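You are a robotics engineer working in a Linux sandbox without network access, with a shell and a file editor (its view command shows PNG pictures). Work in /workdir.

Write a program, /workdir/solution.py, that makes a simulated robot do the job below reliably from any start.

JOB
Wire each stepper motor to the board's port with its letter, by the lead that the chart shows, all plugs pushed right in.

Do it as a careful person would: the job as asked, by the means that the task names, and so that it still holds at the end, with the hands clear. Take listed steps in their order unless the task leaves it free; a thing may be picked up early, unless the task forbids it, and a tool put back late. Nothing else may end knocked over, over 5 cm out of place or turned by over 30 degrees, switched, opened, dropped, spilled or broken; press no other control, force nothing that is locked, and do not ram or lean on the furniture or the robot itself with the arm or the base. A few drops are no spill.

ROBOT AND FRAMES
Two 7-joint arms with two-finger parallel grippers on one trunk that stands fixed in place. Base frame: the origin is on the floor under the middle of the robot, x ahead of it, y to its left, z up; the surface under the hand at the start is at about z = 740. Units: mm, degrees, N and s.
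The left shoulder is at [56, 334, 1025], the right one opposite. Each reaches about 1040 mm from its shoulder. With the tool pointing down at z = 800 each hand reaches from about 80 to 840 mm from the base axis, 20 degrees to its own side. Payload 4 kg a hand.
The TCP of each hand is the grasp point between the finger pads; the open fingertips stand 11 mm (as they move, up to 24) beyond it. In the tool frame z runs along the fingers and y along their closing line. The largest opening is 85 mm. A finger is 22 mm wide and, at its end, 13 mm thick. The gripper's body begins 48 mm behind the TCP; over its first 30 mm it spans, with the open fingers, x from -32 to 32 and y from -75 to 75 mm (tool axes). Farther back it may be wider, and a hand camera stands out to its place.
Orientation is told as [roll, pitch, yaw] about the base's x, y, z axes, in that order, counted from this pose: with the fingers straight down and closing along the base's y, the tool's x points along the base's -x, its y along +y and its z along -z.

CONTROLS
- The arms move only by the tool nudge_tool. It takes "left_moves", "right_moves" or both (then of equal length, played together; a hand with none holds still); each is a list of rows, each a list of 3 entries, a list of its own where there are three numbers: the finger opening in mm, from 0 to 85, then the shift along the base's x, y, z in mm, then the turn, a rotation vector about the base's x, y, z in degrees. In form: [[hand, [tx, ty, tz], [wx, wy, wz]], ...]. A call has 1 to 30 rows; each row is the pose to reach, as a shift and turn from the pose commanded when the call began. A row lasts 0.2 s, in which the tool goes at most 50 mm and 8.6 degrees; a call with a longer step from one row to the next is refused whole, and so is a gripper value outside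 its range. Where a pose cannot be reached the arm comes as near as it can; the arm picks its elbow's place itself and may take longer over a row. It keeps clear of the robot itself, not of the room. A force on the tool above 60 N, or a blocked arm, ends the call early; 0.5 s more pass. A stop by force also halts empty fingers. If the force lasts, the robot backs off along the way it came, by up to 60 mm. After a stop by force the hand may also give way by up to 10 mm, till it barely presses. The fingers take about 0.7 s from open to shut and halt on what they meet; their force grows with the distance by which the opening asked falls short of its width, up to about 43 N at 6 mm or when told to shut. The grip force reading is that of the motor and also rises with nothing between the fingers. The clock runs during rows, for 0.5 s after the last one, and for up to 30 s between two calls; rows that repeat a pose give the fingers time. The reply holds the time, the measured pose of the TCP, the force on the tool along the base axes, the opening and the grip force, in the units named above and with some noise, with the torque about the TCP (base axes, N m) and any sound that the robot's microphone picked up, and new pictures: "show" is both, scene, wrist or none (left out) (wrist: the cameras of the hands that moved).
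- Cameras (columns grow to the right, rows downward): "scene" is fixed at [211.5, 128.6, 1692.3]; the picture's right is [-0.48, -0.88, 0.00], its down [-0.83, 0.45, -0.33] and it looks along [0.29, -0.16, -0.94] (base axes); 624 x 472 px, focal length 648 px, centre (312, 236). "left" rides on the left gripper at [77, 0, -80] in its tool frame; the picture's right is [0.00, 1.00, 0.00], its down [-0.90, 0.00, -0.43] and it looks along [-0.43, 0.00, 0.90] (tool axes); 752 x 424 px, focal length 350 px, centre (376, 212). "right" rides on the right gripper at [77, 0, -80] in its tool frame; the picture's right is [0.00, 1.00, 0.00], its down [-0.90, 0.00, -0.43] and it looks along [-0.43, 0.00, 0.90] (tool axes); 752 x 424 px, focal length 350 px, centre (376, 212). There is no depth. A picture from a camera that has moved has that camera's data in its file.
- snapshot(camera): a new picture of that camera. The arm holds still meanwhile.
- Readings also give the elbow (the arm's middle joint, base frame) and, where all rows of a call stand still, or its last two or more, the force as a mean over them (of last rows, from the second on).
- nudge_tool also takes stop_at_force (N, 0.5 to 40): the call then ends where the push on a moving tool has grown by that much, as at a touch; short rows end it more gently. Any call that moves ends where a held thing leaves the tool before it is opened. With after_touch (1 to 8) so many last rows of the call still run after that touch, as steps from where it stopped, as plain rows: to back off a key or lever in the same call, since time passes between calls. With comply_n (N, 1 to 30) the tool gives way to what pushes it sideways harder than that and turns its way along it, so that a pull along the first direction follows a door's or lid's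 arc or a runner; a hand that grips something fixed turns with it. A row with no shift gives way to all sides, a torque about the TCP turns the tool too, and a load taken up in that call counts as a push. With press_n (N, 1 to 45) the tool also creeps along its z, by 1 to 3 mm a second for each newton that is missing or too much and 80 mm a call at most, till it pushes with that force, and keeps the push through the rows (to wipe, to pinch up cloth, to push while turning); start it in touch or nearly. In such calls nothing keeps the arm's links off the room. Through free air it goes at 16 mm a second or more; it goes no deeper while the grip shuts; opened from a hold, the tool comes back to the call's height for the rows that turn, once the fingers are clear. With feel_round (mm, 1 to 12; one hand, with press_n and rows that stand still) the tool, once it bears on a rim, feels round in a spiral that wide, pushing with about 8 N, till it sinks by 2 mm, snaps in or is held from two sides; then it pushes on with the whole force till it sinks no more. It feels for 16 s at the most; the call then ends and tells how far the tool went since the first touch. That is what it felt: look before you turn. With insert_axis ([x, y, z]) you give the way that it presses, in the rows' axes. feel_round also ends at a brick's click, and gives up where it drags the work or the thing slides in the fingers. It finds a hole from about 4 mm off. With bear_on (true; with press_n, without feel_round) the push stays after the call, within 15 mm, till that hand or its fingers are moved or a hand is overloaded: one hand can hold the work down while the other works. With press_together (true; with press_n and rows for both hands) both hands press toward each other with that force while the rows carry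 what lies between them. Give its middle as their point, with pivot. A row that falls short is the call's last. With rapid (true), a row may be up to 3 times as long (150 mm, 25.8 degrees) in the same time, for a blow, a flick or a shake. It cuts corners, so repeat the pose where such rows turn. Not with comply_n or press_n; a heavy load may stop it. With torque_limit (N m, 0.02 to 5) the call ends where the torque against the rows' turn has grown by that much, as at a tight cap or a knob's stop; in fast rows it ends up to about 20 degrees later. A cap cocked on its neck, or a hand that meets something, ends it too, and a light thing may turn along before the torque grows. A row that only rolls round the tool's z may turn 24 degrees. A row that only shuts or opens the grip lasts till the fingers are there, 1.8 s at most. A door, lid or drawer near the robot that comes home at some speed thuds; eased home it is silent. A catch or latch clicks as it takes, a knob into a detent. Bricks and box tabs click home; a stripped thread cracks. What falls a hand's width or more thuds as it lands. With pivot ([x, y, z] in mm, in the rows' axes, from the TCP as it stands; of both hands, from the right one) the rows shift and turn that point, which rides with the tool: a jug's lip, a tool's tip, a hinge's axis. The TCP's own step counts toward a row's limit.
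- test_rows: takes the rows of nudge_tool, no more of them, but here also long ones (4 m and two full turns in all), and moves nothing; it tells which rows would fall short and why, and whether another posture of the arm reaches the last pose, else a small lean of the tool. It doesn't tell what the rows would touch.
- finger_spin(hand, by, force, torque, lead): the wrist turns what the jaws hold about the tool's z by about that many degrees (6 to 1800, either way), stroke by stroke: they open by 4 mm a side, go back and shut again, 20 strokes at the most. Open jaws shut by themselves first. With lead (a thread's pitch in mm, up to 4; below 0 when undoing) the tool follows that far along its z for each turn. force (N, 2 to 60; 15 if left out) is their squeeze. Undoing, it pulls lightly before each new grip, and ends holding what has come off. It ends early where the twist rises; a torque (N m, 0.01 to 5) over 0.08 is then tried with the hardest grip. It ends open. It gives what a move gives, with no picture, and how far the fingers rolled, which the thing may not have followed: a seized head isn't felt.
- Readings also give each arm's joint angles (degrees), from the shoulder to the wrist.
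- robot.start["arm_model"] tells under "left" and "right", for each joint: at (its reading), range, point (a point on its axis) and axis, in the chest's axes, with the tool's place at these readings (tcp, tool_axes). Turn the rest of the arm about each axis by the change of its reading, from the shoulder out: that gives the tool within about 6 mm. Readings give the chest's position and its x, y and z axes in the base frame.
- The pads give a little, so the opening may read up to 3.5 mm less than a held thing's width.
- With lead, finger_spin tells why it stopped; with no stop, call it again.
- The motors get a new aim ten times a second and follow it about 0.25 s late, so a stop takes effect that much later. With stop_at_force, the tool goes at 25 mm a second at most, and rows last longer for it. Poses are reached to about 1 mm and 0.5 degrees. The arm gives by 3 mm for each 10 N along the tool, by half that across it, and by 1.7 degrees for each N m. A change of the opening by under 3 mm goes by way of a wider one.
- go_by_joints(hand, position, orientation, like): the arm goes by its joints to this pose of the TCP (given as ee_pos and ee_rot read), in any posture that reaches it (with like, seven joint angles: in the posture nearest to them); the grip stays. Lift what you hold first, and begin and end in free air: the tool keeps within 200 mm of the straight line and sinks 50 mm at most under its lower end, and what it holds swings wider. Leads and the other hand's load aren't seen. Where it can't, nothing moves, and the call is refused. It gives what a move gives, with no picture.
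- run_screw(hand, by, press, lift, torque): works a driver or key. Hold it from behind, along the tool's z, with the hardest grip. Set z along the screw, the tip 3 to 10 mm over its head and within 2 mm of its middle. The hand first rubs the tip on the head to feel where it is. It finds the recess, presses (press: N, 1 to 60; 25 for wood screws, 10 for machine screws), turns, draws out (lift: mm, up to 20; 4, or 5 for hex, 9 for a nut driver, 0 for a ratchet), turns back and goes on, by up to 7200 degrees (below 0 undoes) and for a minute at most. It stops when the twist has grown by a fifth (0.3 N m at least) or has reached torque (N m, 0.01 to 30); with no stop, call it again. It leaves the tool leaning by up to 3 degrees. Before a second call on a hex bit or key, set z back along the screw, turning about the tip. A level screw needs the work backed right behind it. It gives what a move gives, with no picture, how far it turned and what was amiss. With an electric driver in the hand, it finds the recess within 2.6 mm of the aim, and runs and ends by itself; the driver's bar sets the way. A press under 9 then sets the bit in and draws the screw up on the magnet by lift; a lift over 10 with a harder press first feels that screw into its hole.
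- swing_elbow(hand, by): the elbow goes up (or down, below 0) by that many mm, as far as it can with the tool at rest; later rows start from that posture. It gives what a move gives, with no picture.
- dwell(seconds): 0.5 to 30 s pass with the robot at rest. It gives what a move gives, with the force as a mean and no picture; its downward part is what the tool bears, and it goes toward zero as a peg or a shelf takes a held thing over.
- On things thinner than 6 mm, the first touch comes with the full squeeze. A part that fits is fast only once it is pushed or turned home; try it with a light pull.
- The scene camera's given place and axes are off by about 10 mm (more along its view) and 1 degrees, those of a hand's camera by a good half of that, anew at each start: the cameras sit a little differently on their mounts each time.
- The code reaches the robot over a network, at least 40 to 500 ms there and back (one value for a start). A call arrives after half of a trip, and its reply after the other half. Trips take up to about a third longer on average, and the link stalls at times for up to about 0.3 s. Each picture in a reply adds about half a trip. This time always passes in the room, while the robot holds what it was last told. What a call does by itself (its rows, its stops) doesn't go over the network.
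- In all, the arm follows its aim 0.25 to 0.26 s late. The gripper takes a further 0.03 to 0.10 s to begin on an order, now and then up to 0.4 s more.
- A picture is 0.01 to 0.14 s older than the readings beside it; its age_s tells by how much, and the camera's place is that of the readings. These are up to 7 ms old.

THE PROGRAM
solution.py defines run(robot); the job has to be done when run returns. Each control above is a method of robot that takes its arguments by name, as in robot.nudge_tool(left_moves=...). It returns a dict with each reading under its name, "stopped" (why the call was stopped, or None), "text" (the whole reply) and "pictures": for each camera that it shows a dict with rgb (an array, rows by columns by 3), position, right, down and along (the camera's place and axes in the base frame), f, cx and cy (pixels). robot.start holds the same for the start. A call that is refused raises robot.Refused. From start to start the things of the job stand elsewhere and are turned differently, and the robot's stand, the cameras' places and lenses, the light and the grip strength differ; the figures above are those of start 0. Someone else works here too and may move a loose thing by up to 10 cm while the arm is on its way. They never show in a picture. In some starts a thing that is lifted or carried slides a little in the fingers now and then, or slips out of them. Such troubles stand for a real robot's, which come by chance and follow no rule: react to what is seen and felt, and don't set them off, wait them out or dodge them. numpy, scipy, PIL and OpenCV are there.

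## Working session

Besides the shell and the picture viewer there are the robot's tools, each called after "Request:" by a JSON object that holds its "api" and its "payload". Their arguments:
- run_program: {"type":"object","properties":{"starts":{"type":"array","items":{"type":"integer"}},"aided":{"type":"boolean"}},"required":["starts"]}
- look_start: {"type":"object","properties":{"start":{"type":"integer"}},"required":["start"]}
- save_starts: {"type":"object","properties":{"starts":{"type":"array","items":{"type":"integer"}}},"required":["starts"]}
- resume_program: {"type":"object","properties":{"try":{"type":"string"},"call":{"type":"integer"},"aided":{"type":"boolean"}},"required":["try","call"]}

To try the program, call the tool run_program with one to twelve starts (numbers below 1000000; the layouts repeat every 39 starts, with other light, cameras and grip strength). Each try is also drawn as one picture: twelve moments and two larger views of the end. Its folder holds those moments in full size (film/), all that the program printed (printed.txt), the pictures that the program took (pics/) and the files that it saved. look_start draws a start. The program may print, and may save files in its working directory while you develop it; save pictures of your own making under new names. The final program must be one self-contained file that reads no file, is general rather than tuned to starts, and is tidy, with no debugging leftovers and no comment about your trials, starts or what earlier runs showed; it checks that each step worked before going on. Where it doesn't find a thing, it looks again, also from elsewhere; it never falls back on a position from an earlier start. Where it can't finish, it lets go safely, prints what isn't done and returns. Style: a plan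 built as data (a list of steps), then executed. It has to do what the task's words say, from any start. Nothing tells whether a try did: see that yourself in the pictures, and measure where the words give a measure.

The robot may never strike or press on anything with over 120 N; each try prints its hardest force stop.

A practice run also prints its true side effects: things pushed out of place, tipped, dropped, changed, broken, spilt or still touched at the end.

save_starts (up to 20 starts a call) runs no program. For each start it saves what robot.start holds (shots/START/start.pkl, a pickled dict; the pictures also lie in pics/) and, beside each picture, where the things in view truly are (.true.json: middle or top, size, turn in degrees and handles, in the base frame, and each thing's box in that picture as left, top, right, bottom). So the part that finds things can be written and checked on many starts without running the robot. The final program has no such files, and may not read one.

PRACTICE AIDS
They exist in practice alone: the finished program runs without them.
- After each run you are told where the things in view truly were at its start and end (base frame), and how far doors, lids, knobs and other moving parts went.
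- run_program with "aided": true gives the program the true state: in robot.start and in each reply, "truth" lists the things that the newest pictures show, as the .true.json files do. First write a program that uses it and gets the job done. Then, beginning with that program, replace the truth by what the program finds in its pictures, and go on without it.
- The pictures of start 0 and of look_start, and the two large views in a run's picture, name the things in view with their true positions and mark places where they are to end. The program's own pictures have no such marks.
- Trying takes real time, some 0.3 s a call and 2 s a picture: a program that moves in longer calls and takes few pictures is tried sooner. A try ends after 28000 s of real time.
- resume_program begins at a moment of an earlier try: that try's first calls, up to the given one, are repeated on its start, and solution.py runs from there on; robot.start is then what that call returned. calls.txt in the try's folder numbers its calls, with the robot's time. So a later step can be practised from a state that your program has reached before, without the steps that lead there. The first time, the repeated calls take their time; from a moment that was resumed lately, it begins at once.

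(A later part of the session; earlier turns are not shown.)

View /workdir/v/a.png

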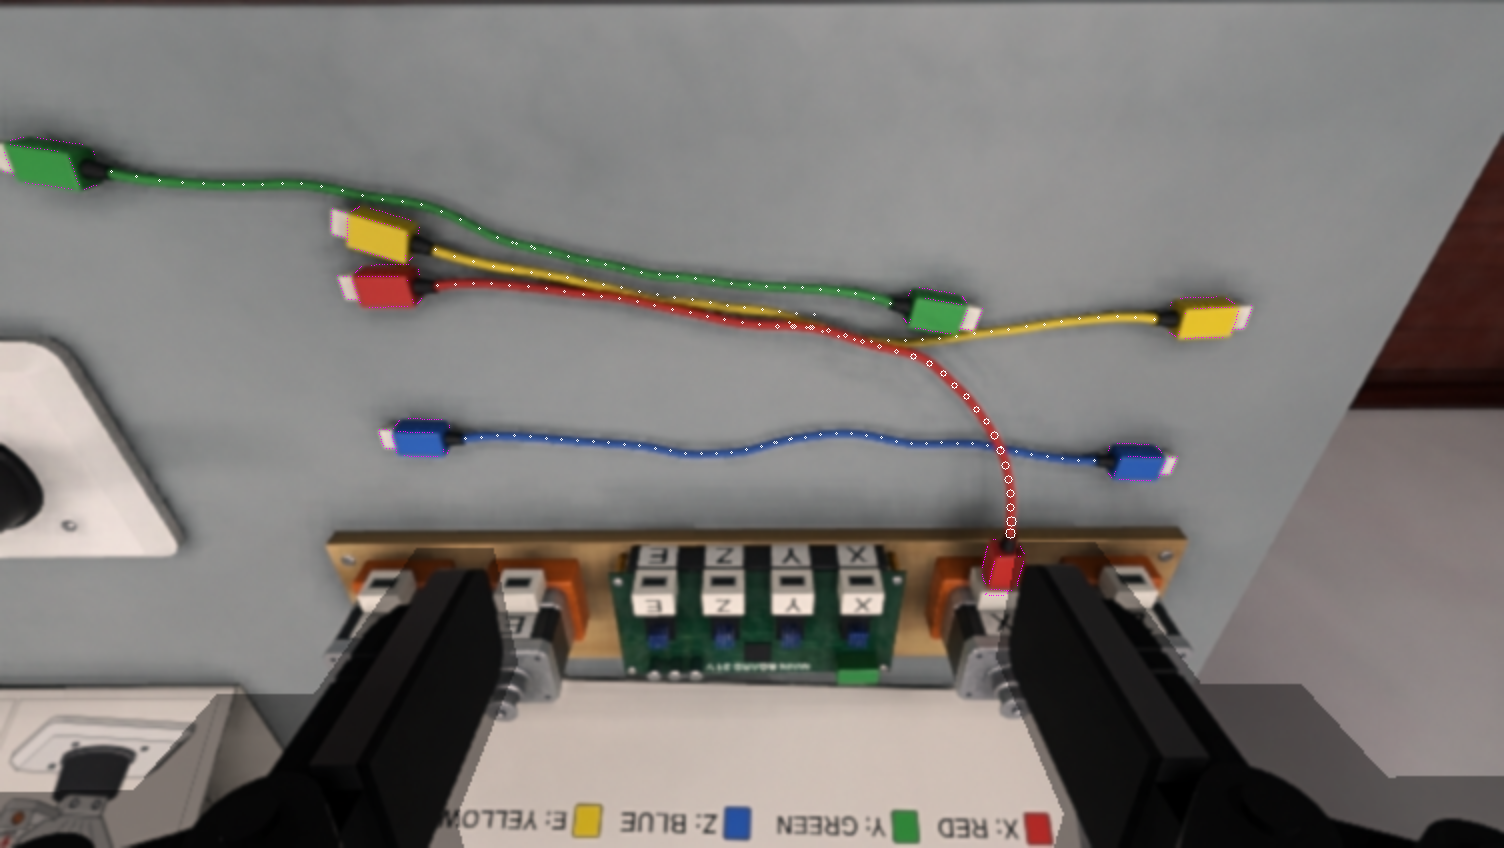

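```bash
cd /workdir && ls && wc -l src/*.py && cat build.sh show.sh dev/debug.py
```

```text
__pycache__
ba0.py
base.py
build.sh
colstat.py
dev
exp_common.py
fitdims.py
fitplug.py
geo.py
lib.py
mont.py
pics
rigs.pkl
runs
shots
show.sh
solution.py
src
start0
t1.py
t2.py
t3.py
t4.py
t5.py
v
   80 src/a_head.py
  103 src/b_pic.py
  113 src/c_model.py
  127 src/d_fit.py
  150 src/e_leads.py
   87 src/f_read.py
  129 src/g_arm.py
  210 src/h_grasp.py
  235 src/i_steps.py
   77 src/j_plan.py
 1311 total
#!/bin/bash
# build.sh final | dev [extra files]
cd /workdir
if [ "$1" = final ]; then cat src/*.py | grep -v '#DBG$' > solution.py
else shift; cat src/*.py dev/debug.py "$@" > solution.py; fi
python3 -m py_compile solution.py && wc -l solution.py
#!/bin/bash
# compact log view
grep -E "^(STEP|SETBACK|grasp|closer|in hand|lined|pushed|felt|calibrated|move|NOTE)|heard|stopped in" $1/log.txt | sed -E 's/np.float64//g; s/np.int64//g' | cut -c1-${2:-170}


def trace(*a):
    with open("log.txt", "a") as f:
        print(*a, file=f)


def debug_pose(P):
    return P.p.round(1).tolist(), Rotation.from_matrix(P.R).as_euler("xyz", degrees=True).round(1).tolist()


def debug_tool(P):
    e = Rotation.from_matrix(P.R @ TOOL_DOWN).as_euler("xyz", degrees=True)
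    return "%s y%.1f l%.1f r%.1f" % (P.p.round(1).tolist(), e[2], -e[1], e[0])


def debug_truth(arm):
    return sorted((t["name"][0], arm.sight.rig.local(t["centre"]).round(1).tolist(), round(wrap(t["yaw"] - heading(arm.sight.rig.R[:, 0])) + 90))
                  for t in arm.reading.get("truth", []) if "plug" in t["name"])


def debug_scene(job):
    for p in job.scene.plugs:
        trace("   seen", p.colour, debug_pose(p.pose), round(p.score, 2), "socket %s" % p.socket if p.socket is not None else "")
    if "truth" in job.arm.reading:
        trace("   truth", debug_truth(job.arm))


def debug_call(arm):
    r = arm.reading; F = arm.sight.rig.R.T @ np.array(r.get("right_mean force", r["right_ft_force"]))
    extra = [x for x in r["text"].split("\n") if not x.startswith(("left_", "right_", "time", "chest", "truth", "stopped", "stops", "right joints allow", "left joints allow"))]
    shot = "right" in (r.get("pictures") or {})
    if shot:
        import pickle
        arm.log = getattr(arm, "log", []) + [dict(t=r["time"], opening=arm.opening, rig=(arm.sight.rig.p, arm.sight.rig.R), mount=arm.sight.mount,
                                                 tool=(arm.pose.p, arm.pose.R), truth=r.get("truth"))]
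        pickle.dump(arm.log, open("log.pkl", "wb"))
    trace("      t%.1f" % r["time"], debug_tool(arm.pose), "F", F.round(1).tolist(), "o", r["right_opening"],
          "q", np.round(r["right_joint angles"]).astype(int).tolist(), "PIC%d" % (len(arm.log) - 1) if shot else "", (r["stopped"] or "")[:100], extra or "")
    if shot and arm.opening < 5 and "truth" in r:
        trace("   truth", [t for t in debug_truth(arm) if np.linalg.norm(t[1] - arm.pose.p) < 45])
```

```bash
cd /workdir && cat src/a_head.py src/b_pic.py src/c_model.py
```

```text
"""Wires four stepper motors to the main board with the leads that the chart shows.

Frames: the base frame is the robot's.  The rig frame has its origin on the bench under the middle of the row of
sockets, x along that row to the right, y into the sockets and z up.  A plug's frame has its origin in the middle
of the coloured body, x toward the tip and z through a broad face.  Lengths are in mm, angles in degrees.
"""
import itertools
from collections import Counter
from dataclasses import dataclass, field
from functools import cached_property, lru_cache

import cv2
import numpy as np
from scipy.optimize import least_squares
from scipy.spatial.transform import Rotation

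BENCH_Z = 740.0
UP = np.array([0.0, 0.0, 1.0])


# ---------------------------------------------------------------- geometry

def unit(v):
    return v / max(np.linalg.norm(v), 1e-9)


def wrap(angle):
    return (angle + 180.0) % 360.0 - 180.0


def turn(vector):
    """Rotation matrix of a rotation vector in degrees."""
    return cv2.Rodrigues(np.radians(np.asarray(vector, float)))[0]


def turn_of(matrix):
    return Rotation.from_matrix(matrix).as_rotvec(degrees=True)


def heading(v):
    return float(np.degrees(np.arctan2(v[1], v[0])))


class Pose:
    """A rigid placement: point = R @ local + p."""

    def __init__(self, p=(0, 0, 0), R=None):
        self.p = np.array(p, float)
        self.R = np.eye(3) if R is None else np.array(R, float)

    def __matmul__(self, other):
        return Pose(self.p + self.R @ other.p, self.R @ other.R)

    def __call__(self, points):
        return np.asarray(points, float) @ self.R.T + self.p

    def inverse(self):
        return Pose(-self.R.T @ self.p, self.R.T)

    def local(self, points):
        return (np.asarray(points, float) - self.p) @ self.R

    def shifted(self, shift):
        return Pose(self.p + shift, self.R)

    def nudged(self, x):
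        """Moved by x[:3] and turned by x[3:6] in its own axes."""
        return self @ Pose(x[:3], turn(x[3:6]))

    def toward(self, other, share):
        return Pose(self.p + share * (other.p - self.p), turn(share * turn_of(other.R @ self.R.T)) @ self.R)

    def gap(self, other):
        return float(np.linalg.norm(other.p - self.p)), float(np.linalg.norm(turn_of(other.R @ self.R.T)))


def flat_pose(x, y, z, yaw):
    return Pose((x, y, z), turn((0, 0, yaw)))


# ---------------------------------------------------------------- pictures

@dataclass
class Sight:
    """What ties a camera's pictures to the rig frame: the rig's pose and the error of the camera's mounting."""
    rig: Pose = field(default_factory=lambda: Pose((0, 0, BENCH_Z)))
    mount: np.ndarray = field(default_factory=lambda: np.zeros(6))


class Picture:
    """One picture; its geometry works in the rig frame.  `opening` is that of the fingers in view."""

    def __init__(self, data, sight, opening=None, holding=False):
        self.sight, self.opening, self.holding = sight, opening, holding
        axes = np.stack([np.asarray(data[k], float) for k in ("right", "down", "along")], 1)
        self.stated = Pose(data["position"], Rotation.from_matrix(axes).as_matrix())
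        self.f, self.centre = float(data["f"]), np.array([data["cx"], data["cy"]], float) - 0.5
        self.rgb = cv2.GaussianBlur(balanced(np.asarray(data["rgb"])), (0, 0), 0.7)
        self.size = np.array(self.rgb.shape[1::-1])

    @property
    def pose(self):
        return self.sight.rig.inverse() @ self.stated.nudged(self.sight.mount)

    def project(self, points, pose=None):
        q = (pose or self.pose).local(points)
        return self.centre + self.f * q[..., :2] / np.maximum(q[..., 2:], 1.0)

    def rays(self, pixels, pose=None):
        q = (np.asarray(pixels, float) - self.centre) / self.f
        return np.concatenate([q, np.ones_like(q[..., :1])], -1) @ (pose or self.pose).R.T

    def on_level(self, pixels, z):
        rays, eye = self.rays(pixels), self.pose.p
        return eye + rays * ((z - eye[2]) / np.minimum(rays[..., 2:], -1e-3))

    def inside(self, pixels, margin=3):
        return np.all((pixels >= margin) & (pixels <= self.size - 1 - margin), -1)

    @cached_property
    def masks(self):
        hue, sat, val = cv2.split(cv2.cvtColor(self.rgb / 255.0, cv2.COLOR_RGB2HSV))
        masks = {
            "red": ((hue > 345) | (hue < 10)) & (sat > 0.45) & (val > 0.3),
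            "yellow": (hue > 44) & (hue < 68) & (sat > 0.45) & (val > 0.22),
            "green": (hue > 100) & (hue < 143) & (sat > 0.35) & (val > 0.2),
            "blue": (hue > 205) & (hue < 235) & (sat > 0.42) & (val > 0.22),
            "orange": (hue > 12) & (hue < 28) & (sat > 0.68) & (val > 0.2),
            "wood": (hue > 26) & (hue < 43) & (sat > 0.3) & (sat < 0.7) & (val > 0.2),
            "circuit": (hue > 115) & (hue < 175) & (sat > 0.3) & (val > 0.1) & (val < 0.55),
            "white": (sat < 0.25) & (val > 1.15 * cv2.blur(val, (41, 41))),
            "black": val < 0.3,
        }
        return {name: mask.astype(np.float32) for name, mask in masks.items()}

    @cached_property
    def open_view(self):
        """1 where the picture shows the room, 0 where the hand, or what it holds, may be in the way."""
        view = np.ones(self.rgb.shape[:2], np.float32)
        if self.opening is None:
            return view
        half, tip = self.opening / 2, finger_reach(self.opening)
        parts = [((-12, 12), (half - 1, half + 11), (tip - 40, tip + 2)),
                 ((-15, 15), (half - 3, half + 20), (tip - 62, tip - 30)),
                 ((-15, 15), (half + 10, half + 36), (tip - 62, tip - 42)),
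                 ((-15, 15), (50, 72), (-60, -42))]
        if self.holding:
            parts.append(((-20, 28), (0, half), (tip - 14, tip + 4)))
        camera = CAMERA_IN_TOOL.nudged(self.sight.mount)
        for side, part in itertools.product((-1, 1), parts):
            corners = self.project(np.array(list(itertools.product(*part))) * (1, side, 1), camera)
            cv2.fillConvexPoly(view, cv2.convexHull(np.round(corners).astype(np.int32)), 0.0)
        return view


def balanced(rgb):
    """The picture as floats, scaled so that its greyish parts have no cast and a set brightness."""
    pixels = rgb[: rgb.shape[0] * 2 // 3: 4, ::4].reshape(-1, 3).astype(np.float32)
    high = pixels.max(1)
    greyish = pixels[(high - pixels.min(1) < 0.25 * high) & (high > 55) & (high < 250)]
    grey = np.median(greyish, 0) if len(greyish) > 200 else np.full(3, 140.0)
    return (rgb * (140.0 / grey)).astype(np.float32)


def sample(image, pixels):
    """Bilinear samples of an image at an array of pixels; zero outside it."""
    flat = pixels.reshape(-1, 2)
    padded = np.zeros((len(flat) // 1024 * 1024 + 1024, 2), np.float32)
    padded[:len(flat)] = np.clip(flat, -9, 9999)
    out = cv2.remap(image, padded.reshape(-1, 1024, 2), None, cv2.INTER_LINEAR, borderMode=cv2.BORDER_CONSTANT)
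    return out.reshape((-1,) + image.shape[2:])[:len(flat)].reshape(pixels.shape[:-1] + image.shape[2:])


def evidence(pictures, layers, points, unknown):
    """How much the pictures, one layer each, show at points in space; `unknown` where none sees them."""
    total, weight = 0.02 * unknown, 0.02
    for picture, layer in zip(pictures, layers):
        pixels = picture.project(points)
        seen = sample(picture.open_view, pixels)
        total, weight = total + seen * sample(layer, pixels), weight + seen
    return total / weight


# ---------------------------------------------------------------- shapes of the hand, the rig and the plugs

COLOURS = ("red", "green", "blue", "yellow")
SHADES = {
    "white": (215, 215, 205), "slot": (35, 38, 45), "wood": (185, 145, 90), "orange": (190, 80, 25),
    "steel": (170, 172, 178), "black": (30, 30, 30), "circuit": (35, 85, 60), "bench": (135, 140, 142),
    "red": (195, 55, 50), "green": (65, 160, 75), "blue": (50, 100, 185), "yellow": (225, 200, 50),
}
SOCKET_X = (-195.0, -125.0, -54.0, -18.0, 18.0, 54.0, 125.0, 195.0)
MOTORS, PORTS = (0, 1, 6, 7), (2, 3, 4, 5)
SOCKET_Z = 40.0
SEATED_Y = -12.0                # a plug's middle when it is right in
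ENTRY_Y = -20.5                 # and when its tip meets the socket's face
PLUG_HALF = np.array([12.0, 7.5, 6.5])
BOOT_END = -21.0
CABLE_RADIUS = 2.0
CABLE_LENGTH = 324.0
WRIST_BEHIND_TCP = 309.5
TOOL_DOWN = np.diag([-1.0, 1.0, -1.0])
CAMERA_IN_TOOL = Pose((77, 0, -80), Rotation.from_matrix([[0, -0.902, -0.431], [1, 0, 0], [0, -0.431, 0.902]]).as_matrix())


class Model:
    """Boxes (low corner, high corner, material, the axes whose edges are fitted) in a thing's own frame."""

    def __init__(self, boxes, spacing=3.0):
        self.low = np.array([b[0] for b in boxes], float)
        self.high = np.array([b[1] for b in boxes], float)
        self.shade = np.array([SHADES[b[2]] for b in boxes], float)
        points, tangents, owners = [], [], []
        for (index, (low, high, _, fitted)), axis in itertools.product(enumerate(boxes), range(3)):
            length = high[axis] - low[axis]
            if "xyz"[axis] not in fitted or length < 3.0:
                continue
            inset = 0.15 if length < 60 else 0.04
            along = low[axis] + length * np.linspace(inset, 1 - inset, int(np.clip(length / spacing, 3, 30)))
            for point in itertools.product(*[along if k == axis else (low[k], high[k]) for k in range(3)]):
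                points.append(point)
                tangents.append(np.eye(3)[axis])
                owners.append(index)
        self.points, self.tangents, self.owners = np.array(points), np.array(tangents), np.array(owners)

    def cast(self, eye, rays):
        """For each ray: how far it goes, the box that it meets (-1 for none) and the axis of the face."""
        inverse = (1.0 / np.where(abs(rays) < 1e-9, 1e-9, rays))[:, None]
        a, b = (self.low - eye) * inverse, (self.high - eye) * inverse
        enter = np.minimum(a, b)
        near = enter.max(-1)
        near = np.where((near < np.maximum(a, b).min(-1)) & (near > 0), near, np.inf)
        box, row = near.argmin(1), np.arange(len(rays))
        return near[row, box], np.where(np.isfinite(near[row, box]), box, -1), enter[row, box].argmax(-1)

    def meets(self, points, margin):
        near = points[np.all((points > self.low.min(0) - margin) & (points < self.high.max(0) + margin), 1), None]
        return bool(np.any(np.all((near > self.low - margin) & (near < self.high + margin), -1)))


def block(x, half_x, y0, y1, z0, z1, material, fitted=""):
    return (x - half_x, y0, z0), (x + half_x, y1, z1), material, fitted


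def rig_boxes():
    boxes = [block(0, 239.5, -1.2, 98.3, -5, 12.3, "wood", "xyz"),
             block(0, 79.9, 3.2, 88.1, 29.5, 31.1, "circuit", "xyz"),
             block(0, 75, 0, 3, 12, 33.3, "black")]
    for index, x in enumerate(SOCKET_X):
        boxes.append(block(x, 6.4, -0.02, 0, SOCKET_Z - 3.13, SOCKET_Z + 3.13, "slot", "xyz"))
        if index in MOTORS:
            boxes += [block(x, 10.54, 0, 14.6, 30.9, 48.3, "white", "xyz"),
                      block(x, 24.5, 10.2, 57.3, 12, 30.2, "orange", "xyz"),
                      block(x, 21, 12, 54, 30, 39, "steel"), block(x, 21, 12, 54, 39, 65, "black"),
                      block(x, 21, 12, 54, 65, 74, "steel"), block(x, 8, 25, 41, 74, 96, "steel"),
                      block(x, 10, 11.9, 12, 48, 67, "white")]
        else:
            boxes += [block(x, 10.54, 0, 15.3, 31.4, 48.9, "white", "xyz"),
                      block(x, 10.2, -0.02, 0, 11, 32.8, "white", "xyz"),
                      block(x, 8, 26, 44, 31, 46, "black")]
    return boxes


def plug_model(colour, body_edges):
    return Model([((-11.7, -7.2, -6.2), (11.7, 7.2, 6.2), colour, body_edges),
                  ((11.7, -5.5, -2.2), (19.9, 5.5, 2.2), "white", "xyz"),
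                  ((BOOT_END, -3.4, -3.4), (-11.7, 3.4, 3.4), "black", ""),
                  ((-45, -3, -3), (BOOT_END, 3, 3), colour, "")], 1.5)


RIG = Model(rig_boxes() + [block(0, 900, -400, 400, -20, 0, "bench")])
PLUGS = {colour: plug_model(colour, "xyz") for colour in COLOURS}
HELD_PLUGS = {colour: plug_model(colour, "y") for colour in COLOURS}    # the pads hide the other edges


def finger_reach(opening):
    """How far the fingertips stand beyond the TCP."""
    return float(np.interp(opening, (15, 20, 30, 40, 50, 70, 85), (24.3, 24.1, 23.6, 22.6, 21.1, 16.4, 11.0)))


@lru_cache
def hand_points(opening):
    """Points on the outside of the hand, its camera and the wrist, in the tool frame."""
    tip, half = finger_reach(opening), opening / 2
    outline = np.array([(-200, 48, 48), (-140, 48, 48), (-85, 70, 40), (-48, max(68, half + 33), 32),
                        (tip - 46, half + 36, 20), (tip - 29, half + 13, 12), (tip - 8, half + 13, 11), (tip, half + 9, 11)])
    points = []
    for z in np.r_[np.arange(tip, -90, -4.0), np.arange(-95, -200, -15.0)]:
        wide, deep = (np.interp(z, outline[:, 0], outline[:, k]) for k in (1, 2))
        for side, share in itertools.product((-1, 1), np.linspace(-1, 1, 5)):
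            points += [(share * min(deep, 14), side * wide, z), (side * deep, share * min(wide, 42), z)]
    points += itertools.product((60, 80, 100), (-20, 0, 20), (-68, -90, -115))
    points += itertools.product((60, 100, 135), (-45, 0, 45), (-150, -200))
    return np.array(points)
```

```bash
cd /workdir && cat src/g_arm.py src/h_grasp.py
```

```text
# ---------------------------------------------------------------- moving the arm

WORKING_POSTURE = [0, 45, -40, 60, -150, -80, 0]    # the wrist bent backward, so that it can roll both ways
REACH = (275.0, 718.0)                              # from the shoulder to the wrist
ROWS_A_CALL = 28


class Setback(Exception):
    """A step did not do what it should."""


class Outdated(Exception):
    """The leads no longer lie as the plan took them to."""


def tool_turn(yaw, lean=0.0, roll=0.0):
    """Fingers down and the camera behind them as seen along `yaw`; the hand leans back, and to the right."""
    return Rotation.from_euler("xyz", (roll, -lean, yaw), degrees=True).as_matrix() @ TOOL_DOWN


def stated_pose(reading, hand):
    roll, pitch, yaw = reading[hand + "_ee_rot"]
    return Pose(reading[hand + "_ee_pos"], tool_turn(yaw, -pitch, roll))


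def in_steps(start, way, step, swing=8.0):
    """Poses along straight lines through the way's poses, at most `step` mm and `swing` degrees apart."""
    poses = []
    for last, pose in zip([start] + way, way):
        distance, angle = last.gap(pose)
        count = int(max(distance / step, angle / swing)) + 1
        poses += [last.toward(pose, k / count) for k in range(1, count + 1)]
    return poses


def as_rows(start, poses, opening):
    return [[float(opening), (p.p - start.p).tolist(), turn_of(p.R @ start.R.T).tolist()] for p in poses]


class Arm:
    """The right arm and its camera.  Poses are those of the TCP in the rig frame."""

    def __init__(self, robot):
        self.robot, self.reading, self.sight = robot, robot.start, Sight()
        self.opening, self.sounds = 85.0, []
        self.chest = Pose(robot.start["chest position"], np.transpose(robot.start["chest axes"]))

    @property
    def pose(self):
        return self.sight.rig.inverse() @ stated_pose(self.reading, "right")

    @property
    def width(self):
        return self.reading["right_opening"]

    def note(self, reading):
        """Takes in a reply; whether its call ran to the end."""
        self.reading = reading
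        self.sounds += [line for line in reading["text"].lower().splitlines() if line.startswith("heard")]
        debug_call(self)  #DBG
        return not reading["stopped"]

    def heard(self, sound):
        return any(sound in line for line in self.sounds)

    def reaches(self, pose, margin=0.0):
        wrist = (self.sight.rig @ pose)((0, 0, -WRIST_BEHIND_TCP))
        return REACH[0] + margin < np.linalg.norm(wrist - self.chest((56, -334, 0))) < REACH[1] - margin

    def can_follow(self, way):
        start = stated_pose(self.reading, "right")
        poses = in_steps(start, [self.sight.rig @ pose for pose in way], 600, 100)
        return "every row is in reach" in self.robot.test_rows(right_moves=as_rows(start, poses, self.opening))["text"]

    def move(self, way, step=45.0, opening=None, settle=0, show=False, **options):
        """Goes through the poses, then stands for `settle` rows; whether nothing stopped it."""
        self.opening = self.opening if opening is None else opening
        start = stated_pose(self.reading, "right")
        poses = in_steps(start, [self.sight.rig @ pose for pose in way], step)
        poses += poses[-1:] * settle
        while poses:
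            part, poses = poses[:ROWS_A_CALL], poses[ROWS_A_CALL:]
            shown = {"show": "wrist"} if show and not poses else {}
            if not self.note(self.robot.nudge_tool(right_moves=as_rows(start, part, self.opening), **shown, **options)):
                return False
            start = part[-1]
        return True

    def go(self, way, **options):
        """A move that has to arrive."""
        if not self.move(way, **options):
            raise Setback(f"the arm stopped on its way ({self.reading['stopped']})")
        distance, angle = self.pose.gap(way[-1])
        if distance > 8 or angle > 4:
            raise Setback("the arm fell short of its aim")

    def look(self, way, holding=False, **options):
        """Goes along the way and takes a picture at its end."""
        self.go(way, settle=2, show=True, **options)
        return Picture(self.reading["pictures"]["right"], self.sight, self.opening, holding)

    def take_posture(self, pose):
        """Goes to a pose in free air by the joints, into the posture for the work."""
        aim = self.sight.rig @ pose
        angles = Rotation.from_matrix(aim.R @ TOOL_DOWN).as_euler("xyz", degrees=True)
        try:
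            self.note(self.robot.go_by_joints(hand="right", position=aim.p.tolist(), orientation=angles.tolist(),
                                              like=WORKING_POSTURE))
        except self.robot.Refused as refusal:
            raise Setback(f"the arm cannot take its posture ({refusal})")

    def viewpoint(self, eye, yaw, lean):
        """The pose that puts the camera at `eye`, drawn back toward the shoulder as far as the reach asks."""
        R = tool_turn(yaw, lean)
        pose = Pose(np.asarray(eye, float) - R @ CAMERA_IN_TOOL.p, R)
        outward = self.sight.rig.R.T @ unit((self.sight.rig(pose.p) - self.chest((56, -334, 0))) * (1, 1, 0))
        shifts = sorted(np.arange(-200, 201, 10.0), key=abs)
        return next((p for p in (pose.shifted(s * outward) for s in shifts) if self.reaches(p, 10)), pose)

    def park_other_hand(self):
        """Swings the left hand out to its own side, clear of the right arm and of its camera's view."""
        start = stated_pose(self.reading, "left")
        way = [start.shifted((0, 0, max(0, 1120 - start.p[2]))), Pose((380, 420, 1160), tool_turn(40)),
               Pose((170, 640, 1160), tool_turn(80))]
        self.note(self.robot.nudge_tool(left_moves=as_rows(start, in_steps(start, way, 48), 85)))
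        if stated_pose(self.reading, "left").gap(way[-1])[0] > 60:
            raise Setback("the left hand did not get out of the way")


# ---------------------------------------------------------------- choosing grasps and ways

CARRY_Z = 62.0
HOVER = 42.0
STAND_OFF_Y = -34.0
WRIST_YAWS = (-68, 248)
FREE_AREA = np.array([(-250, -210), (230, -75)])    # corners of where a plug is easy to take
KEEP_OUT = [((327, -135, -9), (700, 30, 22), "bench", ""), ((360, -135, -9), (700, 30, 175), "bench", "")] \
    + [((-700, 118 + 0.6 * z, -9), (700, 500, z + 45), "bench", "") for z in range(0, 270, 45)]


@dataclass
class Scene:
    """The leads as last seen."""
    pictures: list
    plugs: list

    def of(self, colour):
        return [plug for plug in self.plugs if plug.colour == colour]

    def other_end(self, plug):
        return next((other for other in self.of(plug.colour) if other is not plug), None)

    def without_loose_leads(self, but):
        wired = {c for c in COLOURS if all(plug.socket is not None for plug in self.of(c))}
        return Scene(self.pictures, [plug for plug in self.plugs if plug.colour in wired | {but}])

    @cached_property
    def fixed(self):
        """What the hand must not touch: the rig, the plugs in it, and the bench's space beside and behind it."""
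        seated = [block(SOCKET_X[plug.socket], 7.5, -38, 0, 33, 47, "black") for plug in self.plugs if plug.is_home]
        return Model([box[:3] + ("",) for box in rig_boxes()] + KEEP_OUT + seated)

    def around(self, plug, own):
        """Points of all the leads but this plug's half of one, and the given points of that."""
        points = np.r_[lead_points([other for other in self.plugs if other is not plug]), own]
        points[points[:, 2] < 5.0, 2] = CABLE_RADIUS
        return points


@dataclass
class Grasp:
    plug: Plug
    pose: Pose          # of the TCP as the fingers shut
    opening: float      # on the way down
    cost: float
    along: float = 0.0  # how far behind the plug it takes the cable; 0 for the plug itself

    @property
    def spot(self):
        return self.pose((0, 0, finger_reach(15)))

    def above(self, height):
        return self.pose.nudged((0, 0, -height, 0, 0, 0))


def pose_over(point, R, opening, floor):
    """The TCP with the tool's axis through the point and the fingertips' lowest corner at `floor`."""
    lowest = 11 * abs(R[2, 0]) + (opening / 2 + 9) * abs(R[2, 1])
    depth = (floor + lowest - point[2]) / R[2, 2]
    return Pose(point + (depth - finger_reach(15)) * R[:, 2], R)


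def finger_room(pose, opening, points):
    """How far the points of leads stay outside the space that the fingers pass through."""
    q = pose.local(points)
    q = q[q[:, 2] < finger_reach(15) + CABLE_RADIUS + 0.3]
    beside = abs(q[:, 1]) - opening / 2 - np.interp(finger_reach(15) - q[:, 2], (0, 8), (9, 13))
    return float(np.maximum(abs(q[:, 0]) - 11, beside).min(initial=50.0)) - CABLE_RADIUS


def hand_clear(scene, poses, opening):
    return not any(scene.fixed.meets(pose(hand_points(opening)), 1.5) for pose in poses)


def workable(arm, scene, grasps):
    """Those of the grasps that are in reach and keep the hand clear of the rig, the best first."""
    for grasp in sorted(grasps, key=lambda g: g.cost):
        if arm.reaches(grasp.pose) and hand_clear(scene, [grasp.pose, grasp.above(HOVER)], grasp.opening):
            yield grasp


def plug_grasps(arm, scene, plug, rolls=(0, -9, 9), backs=(3.5, 6.5), leans=(0, 8, 16, 24), turns=(0,)):
    """Grasps across a plug's body whose fingers miss the other leads."""
    others, grasps = scene.around(plug, densely(plug.cable[7:])), []
    floors = {max(low, plug.pose.p[2] - 6.0) for low in (1.0, 4.8)}
    for about, lean, roll, back, floor, opening in itertools.product(turns, leans, rolls, backs, floors, (24, 20)):
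        yaw = wrap(plug.yaw + about - 90) + 90
        pose = pose_over(plug.pose((-back, 0, 0)), tool_turn(yaw, lean, roll), opening, floor)
        depth = finger_reach(15) - pose.local(plug.pose.p)[2]
        room = finger_room(pose, opening, others)
        cost = abs(lean - 10) / 12 + abs(roll) / 4 + abs(back - 3.5) / 3 + (24 - opening) / 4 + about / 120 \
            + max(0, 2.5 - depth) / 2 + max(0, 4 - room)
        if room > 0.5 and depth > -4.0 and WRIST_YAWS[0] < yaw < WRIST_YAWS[1]:
            grasps.append(Grasp(plug, pose, opening, cost))
    return workable(arm, scene, grasps)


def cable_grasps(arm, scene, plug, rolls=(0,), leans=(0, 15, 30), farthest=160):
    """Grasps of a plug's cable where it lies low, with the fingertips on the bench."""
    others, line, grasps = scene.around(plug, plug.body_points()), densely(plug.cable, 2), []
    for k, about, lean, roll in itertools.product(range(1, len(line) - 2, 2), (0, 180), leans, rolls):
        along, yaw = k * TRACE_STEP / 2, wrap(heading(line[k - 1] - line[k + 1]) + about - 90) + 90
        pose = pose_over(line[k], tool_turn(yaw, lean, roll), 18, 0.0)
        room = finger_room(pose, 18, others)
        if line[k, 2] < 11 and along < farthest and room > 0.5 and WRIST_YAWS[0] < yaw < WRIST_YAWS[1]:
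            cost = 1.5 + along / 40 + lean / 15 + abs(yaw - 90) / 200 + about / 600 + max(0, 5 - room) / 2
            grasps.append(Grasp(plug, pose, 18, cost, along))
    return workable(arm, scene, grasps)


def held_pose(plug, grasp_pose):
    """The plug's pose in the tool frame once the pads have squared it up between them."""
    pose = grasp_pose.inverse() @ plug.pose
    ahead = unit(pose.R[:, 0] * (1, 0, 1))
    across = np.array([0, -np.sign(ahead[0]), 0])
    return Pose(pose.p * (1, 0, 1), np.stack([ahead, across, np.cross(ahead, across)], 1))


def before_socket(socket, grip, y, z=SOCKET_Z):
    """The TCP that holds the plug level and in line with a socket."""
    return flat_pose(SOCKET_X[socket], y, z, 90) @ grip.inverse()


def way_up_and_out(start, point):
    """Lifts a held point over the other leads and takes it out from the rig."""
    lifted = start.shifted((0, 0, CARRY_Z - point[2]))
    return [lifted, lifted.shifted((0, min(0, -45 - point[1]), 0))]


def way_to_socket(start, grip, socket):
    return way_up_and_out(start, start(grip.p)) + [before_socket(socket, grip, y, z) for y, z in
                                                   ((-66, CARRY_Z), (-46, 54), (STAND_OFF_Y, SOCKET_Z))]


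def grasps_for_socket(arm, scene, plug, socket):
    """The grasps from which the plug can go straight into the socket, each with the whole way."""
    if plug.roll > 30:
        return
    for grasp in plug_grasps(arm, scene, plug):
        grip = held_pose(plug, grasp.pose)
        way = [] if plug.socket == socket else way_to_socket(grasp.pose, grip, socket)
        way.append(before_socket(socket, grip, SEATED_Y + 2))
        if all(arm.reaches(pose) for pose in way) and hand_clear(scene, in_steps(way[0], way[1:3], 40, 20), 15):
            yield grasp, way


def beyond(points, area=FREE_AREA):
    return np.linalg.norm(points - np.clip(points, *area), axis=-1)


def shifts_to_free(scene, plug, grasp):
    """Level shifts of the held part of a lead that leave its plug lying free, the best first, with their costs.

    Held near by, the plug goes along with the hand; held from afar, it trails behind it.
    """
    shifts = np.array(list(itertools.product(np.arange(-160, 161, 20.0), repeat=2)))
    start, held, end = plug.pose.p[:2], grasp.spot[:2], scene.other_end(plug)
    along = grasp.along if grasp.plug is plug else CABLE_LENGTH - grasp.along
    span = start - held - shifts
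    slack = np.linalg.norm(start - held) / np.maximum(np.linalg.norm(span, axis=1, keepdims=True), 1.0)
    stiff = np.clip(1.5 - along / 80, 0, 1)
    places = start + stiff * shifts - (1 - stiff) * span * np.maximum(0, 1 - slack)
    others = np.r_[lead_points([p for p in scene.plugs if p.colour != plug.colour])[:, :2], [(0, 999)]]
    room, hand_room = (np.linalg.norm(spots[:, None] - others, axis=2).min(1) for spots in (places, held + shifts))
    costs = np.linalg.norm(shifts, axis=1) / 80 + np.maximum(0, 45 - room) / 6 + np.maximum(0, 28 - hand_room) / 15 \
        + beyond(places) / 6 + np.maximum(0, beyond(held + shifts) - 30) / 3
    if end is not None and end.socket is not None:
        anchor = np.array([SOCKET_X[end.socket], -70])
        tether = max(np.linalg.norm(held - anchor), CABLE_LENGTH - along - 85)
        costs += np.maximum(0, np.linalg.norm(held + shifts - anchor, axis=1) - tether) / 2
    elif end is not None and grasp.plug is plug:
        onward = unit(end.pose.p[:2] - held)
        pushed = end.pose.p[:2] + np.maximum(0, shifts @ onward)[:, None] * onward
        costs += np.maximum(0, beyond(pushed) - max(beyond(end.pose.p[:2]), 40)) / 6
    return [(costs[k], np.r_[shifts[k], 0]) for k in np.argsort(costs)[:12]]


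def moves_to_free(arm, scene, plug):
    """Ways to take a lead and lay it down so that this plug can be picked up: grasps, each with its way, best first."""
    options = []
    if plug.roll > 55:
        for grasp in itertools.islice(cable_grasps(arm, scene, plug, (-15, 15), (0, 12), 30), 8):
            roll, pitch, yaw = Rotation.from_matrix(grasp.pose.R @ TOOL_DOWN).as_euler("xyz", degrees=True)
            R = tool_turn(yaw, -pitch, -52 * np.sign(roll))
            options += [(grasp.cost + cost - 20, grasp, pose_over(grasp.spot * (1, 1, 0) + shift + 14 * UP, R, 18, 1.0))
                        for cost, shift in shifts_to_free(scene, plug, grasp)]
    for holder in scene.of(plug.colour):
        grasps = list(itertools.islice(cable_grasps(arm, scene, holder), 8))
        if holder.socket is None:
            wider = plug_grasps(arm, scene, holder, (0, -9, 9, -16, 16, -22, 22), (3.5, 7, -2), (0, 10, 22, 34), (0, 180))
            grasps += itertools.islice(wider, 3)
        for grasp in grasps:
            swing = turn((0, 0, np.clip(plug.yaw, -35, 215) - plug.yaw if holder is plug else 0))
            laid = Pose(grasp.spot + swing @ (grasp.pose.p - grasp.spot) + UP, swing @ grasp.pose.R)
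            options += [(grasp.cost + cost + 3 * (holder is not plug), grasp, laid.shifted(shift))
                        for cost, shift in shifts_to_free(scene, plug, grasp)[:3]]
    for cost, grasp, laid in sorted(options, key=lambda option: option[0]):
        way = way_up_and_out(grasp.pose, grasp.spot) + [laid.shifted((0, 0, CARRY_Z - 15)), laid]
        ends = way + [laid.nudged((0, 0, -50, 0, 0, 0))]
        if all(arm.reaches(pose) for pose in ends) and hand_clear(scene, in_steps(way[0], ends[1:], 40, 20), grasp.opening):
            trace("   option", round(cost, 2), round(grasp.cost, 2), grasp.plug is plug, grasp.along, debug_tool(grasp.pose), "->", debug_tool(laid))  #DBG
            yield grasp, way


def is_ready(arm, scene, plug, socket):
    """Whether the plug can be taken as it lies and go straight into the socket."""
    return plug is not None and next(grasps_for_socket(arm, scene, plug, socket), None) is not None
```

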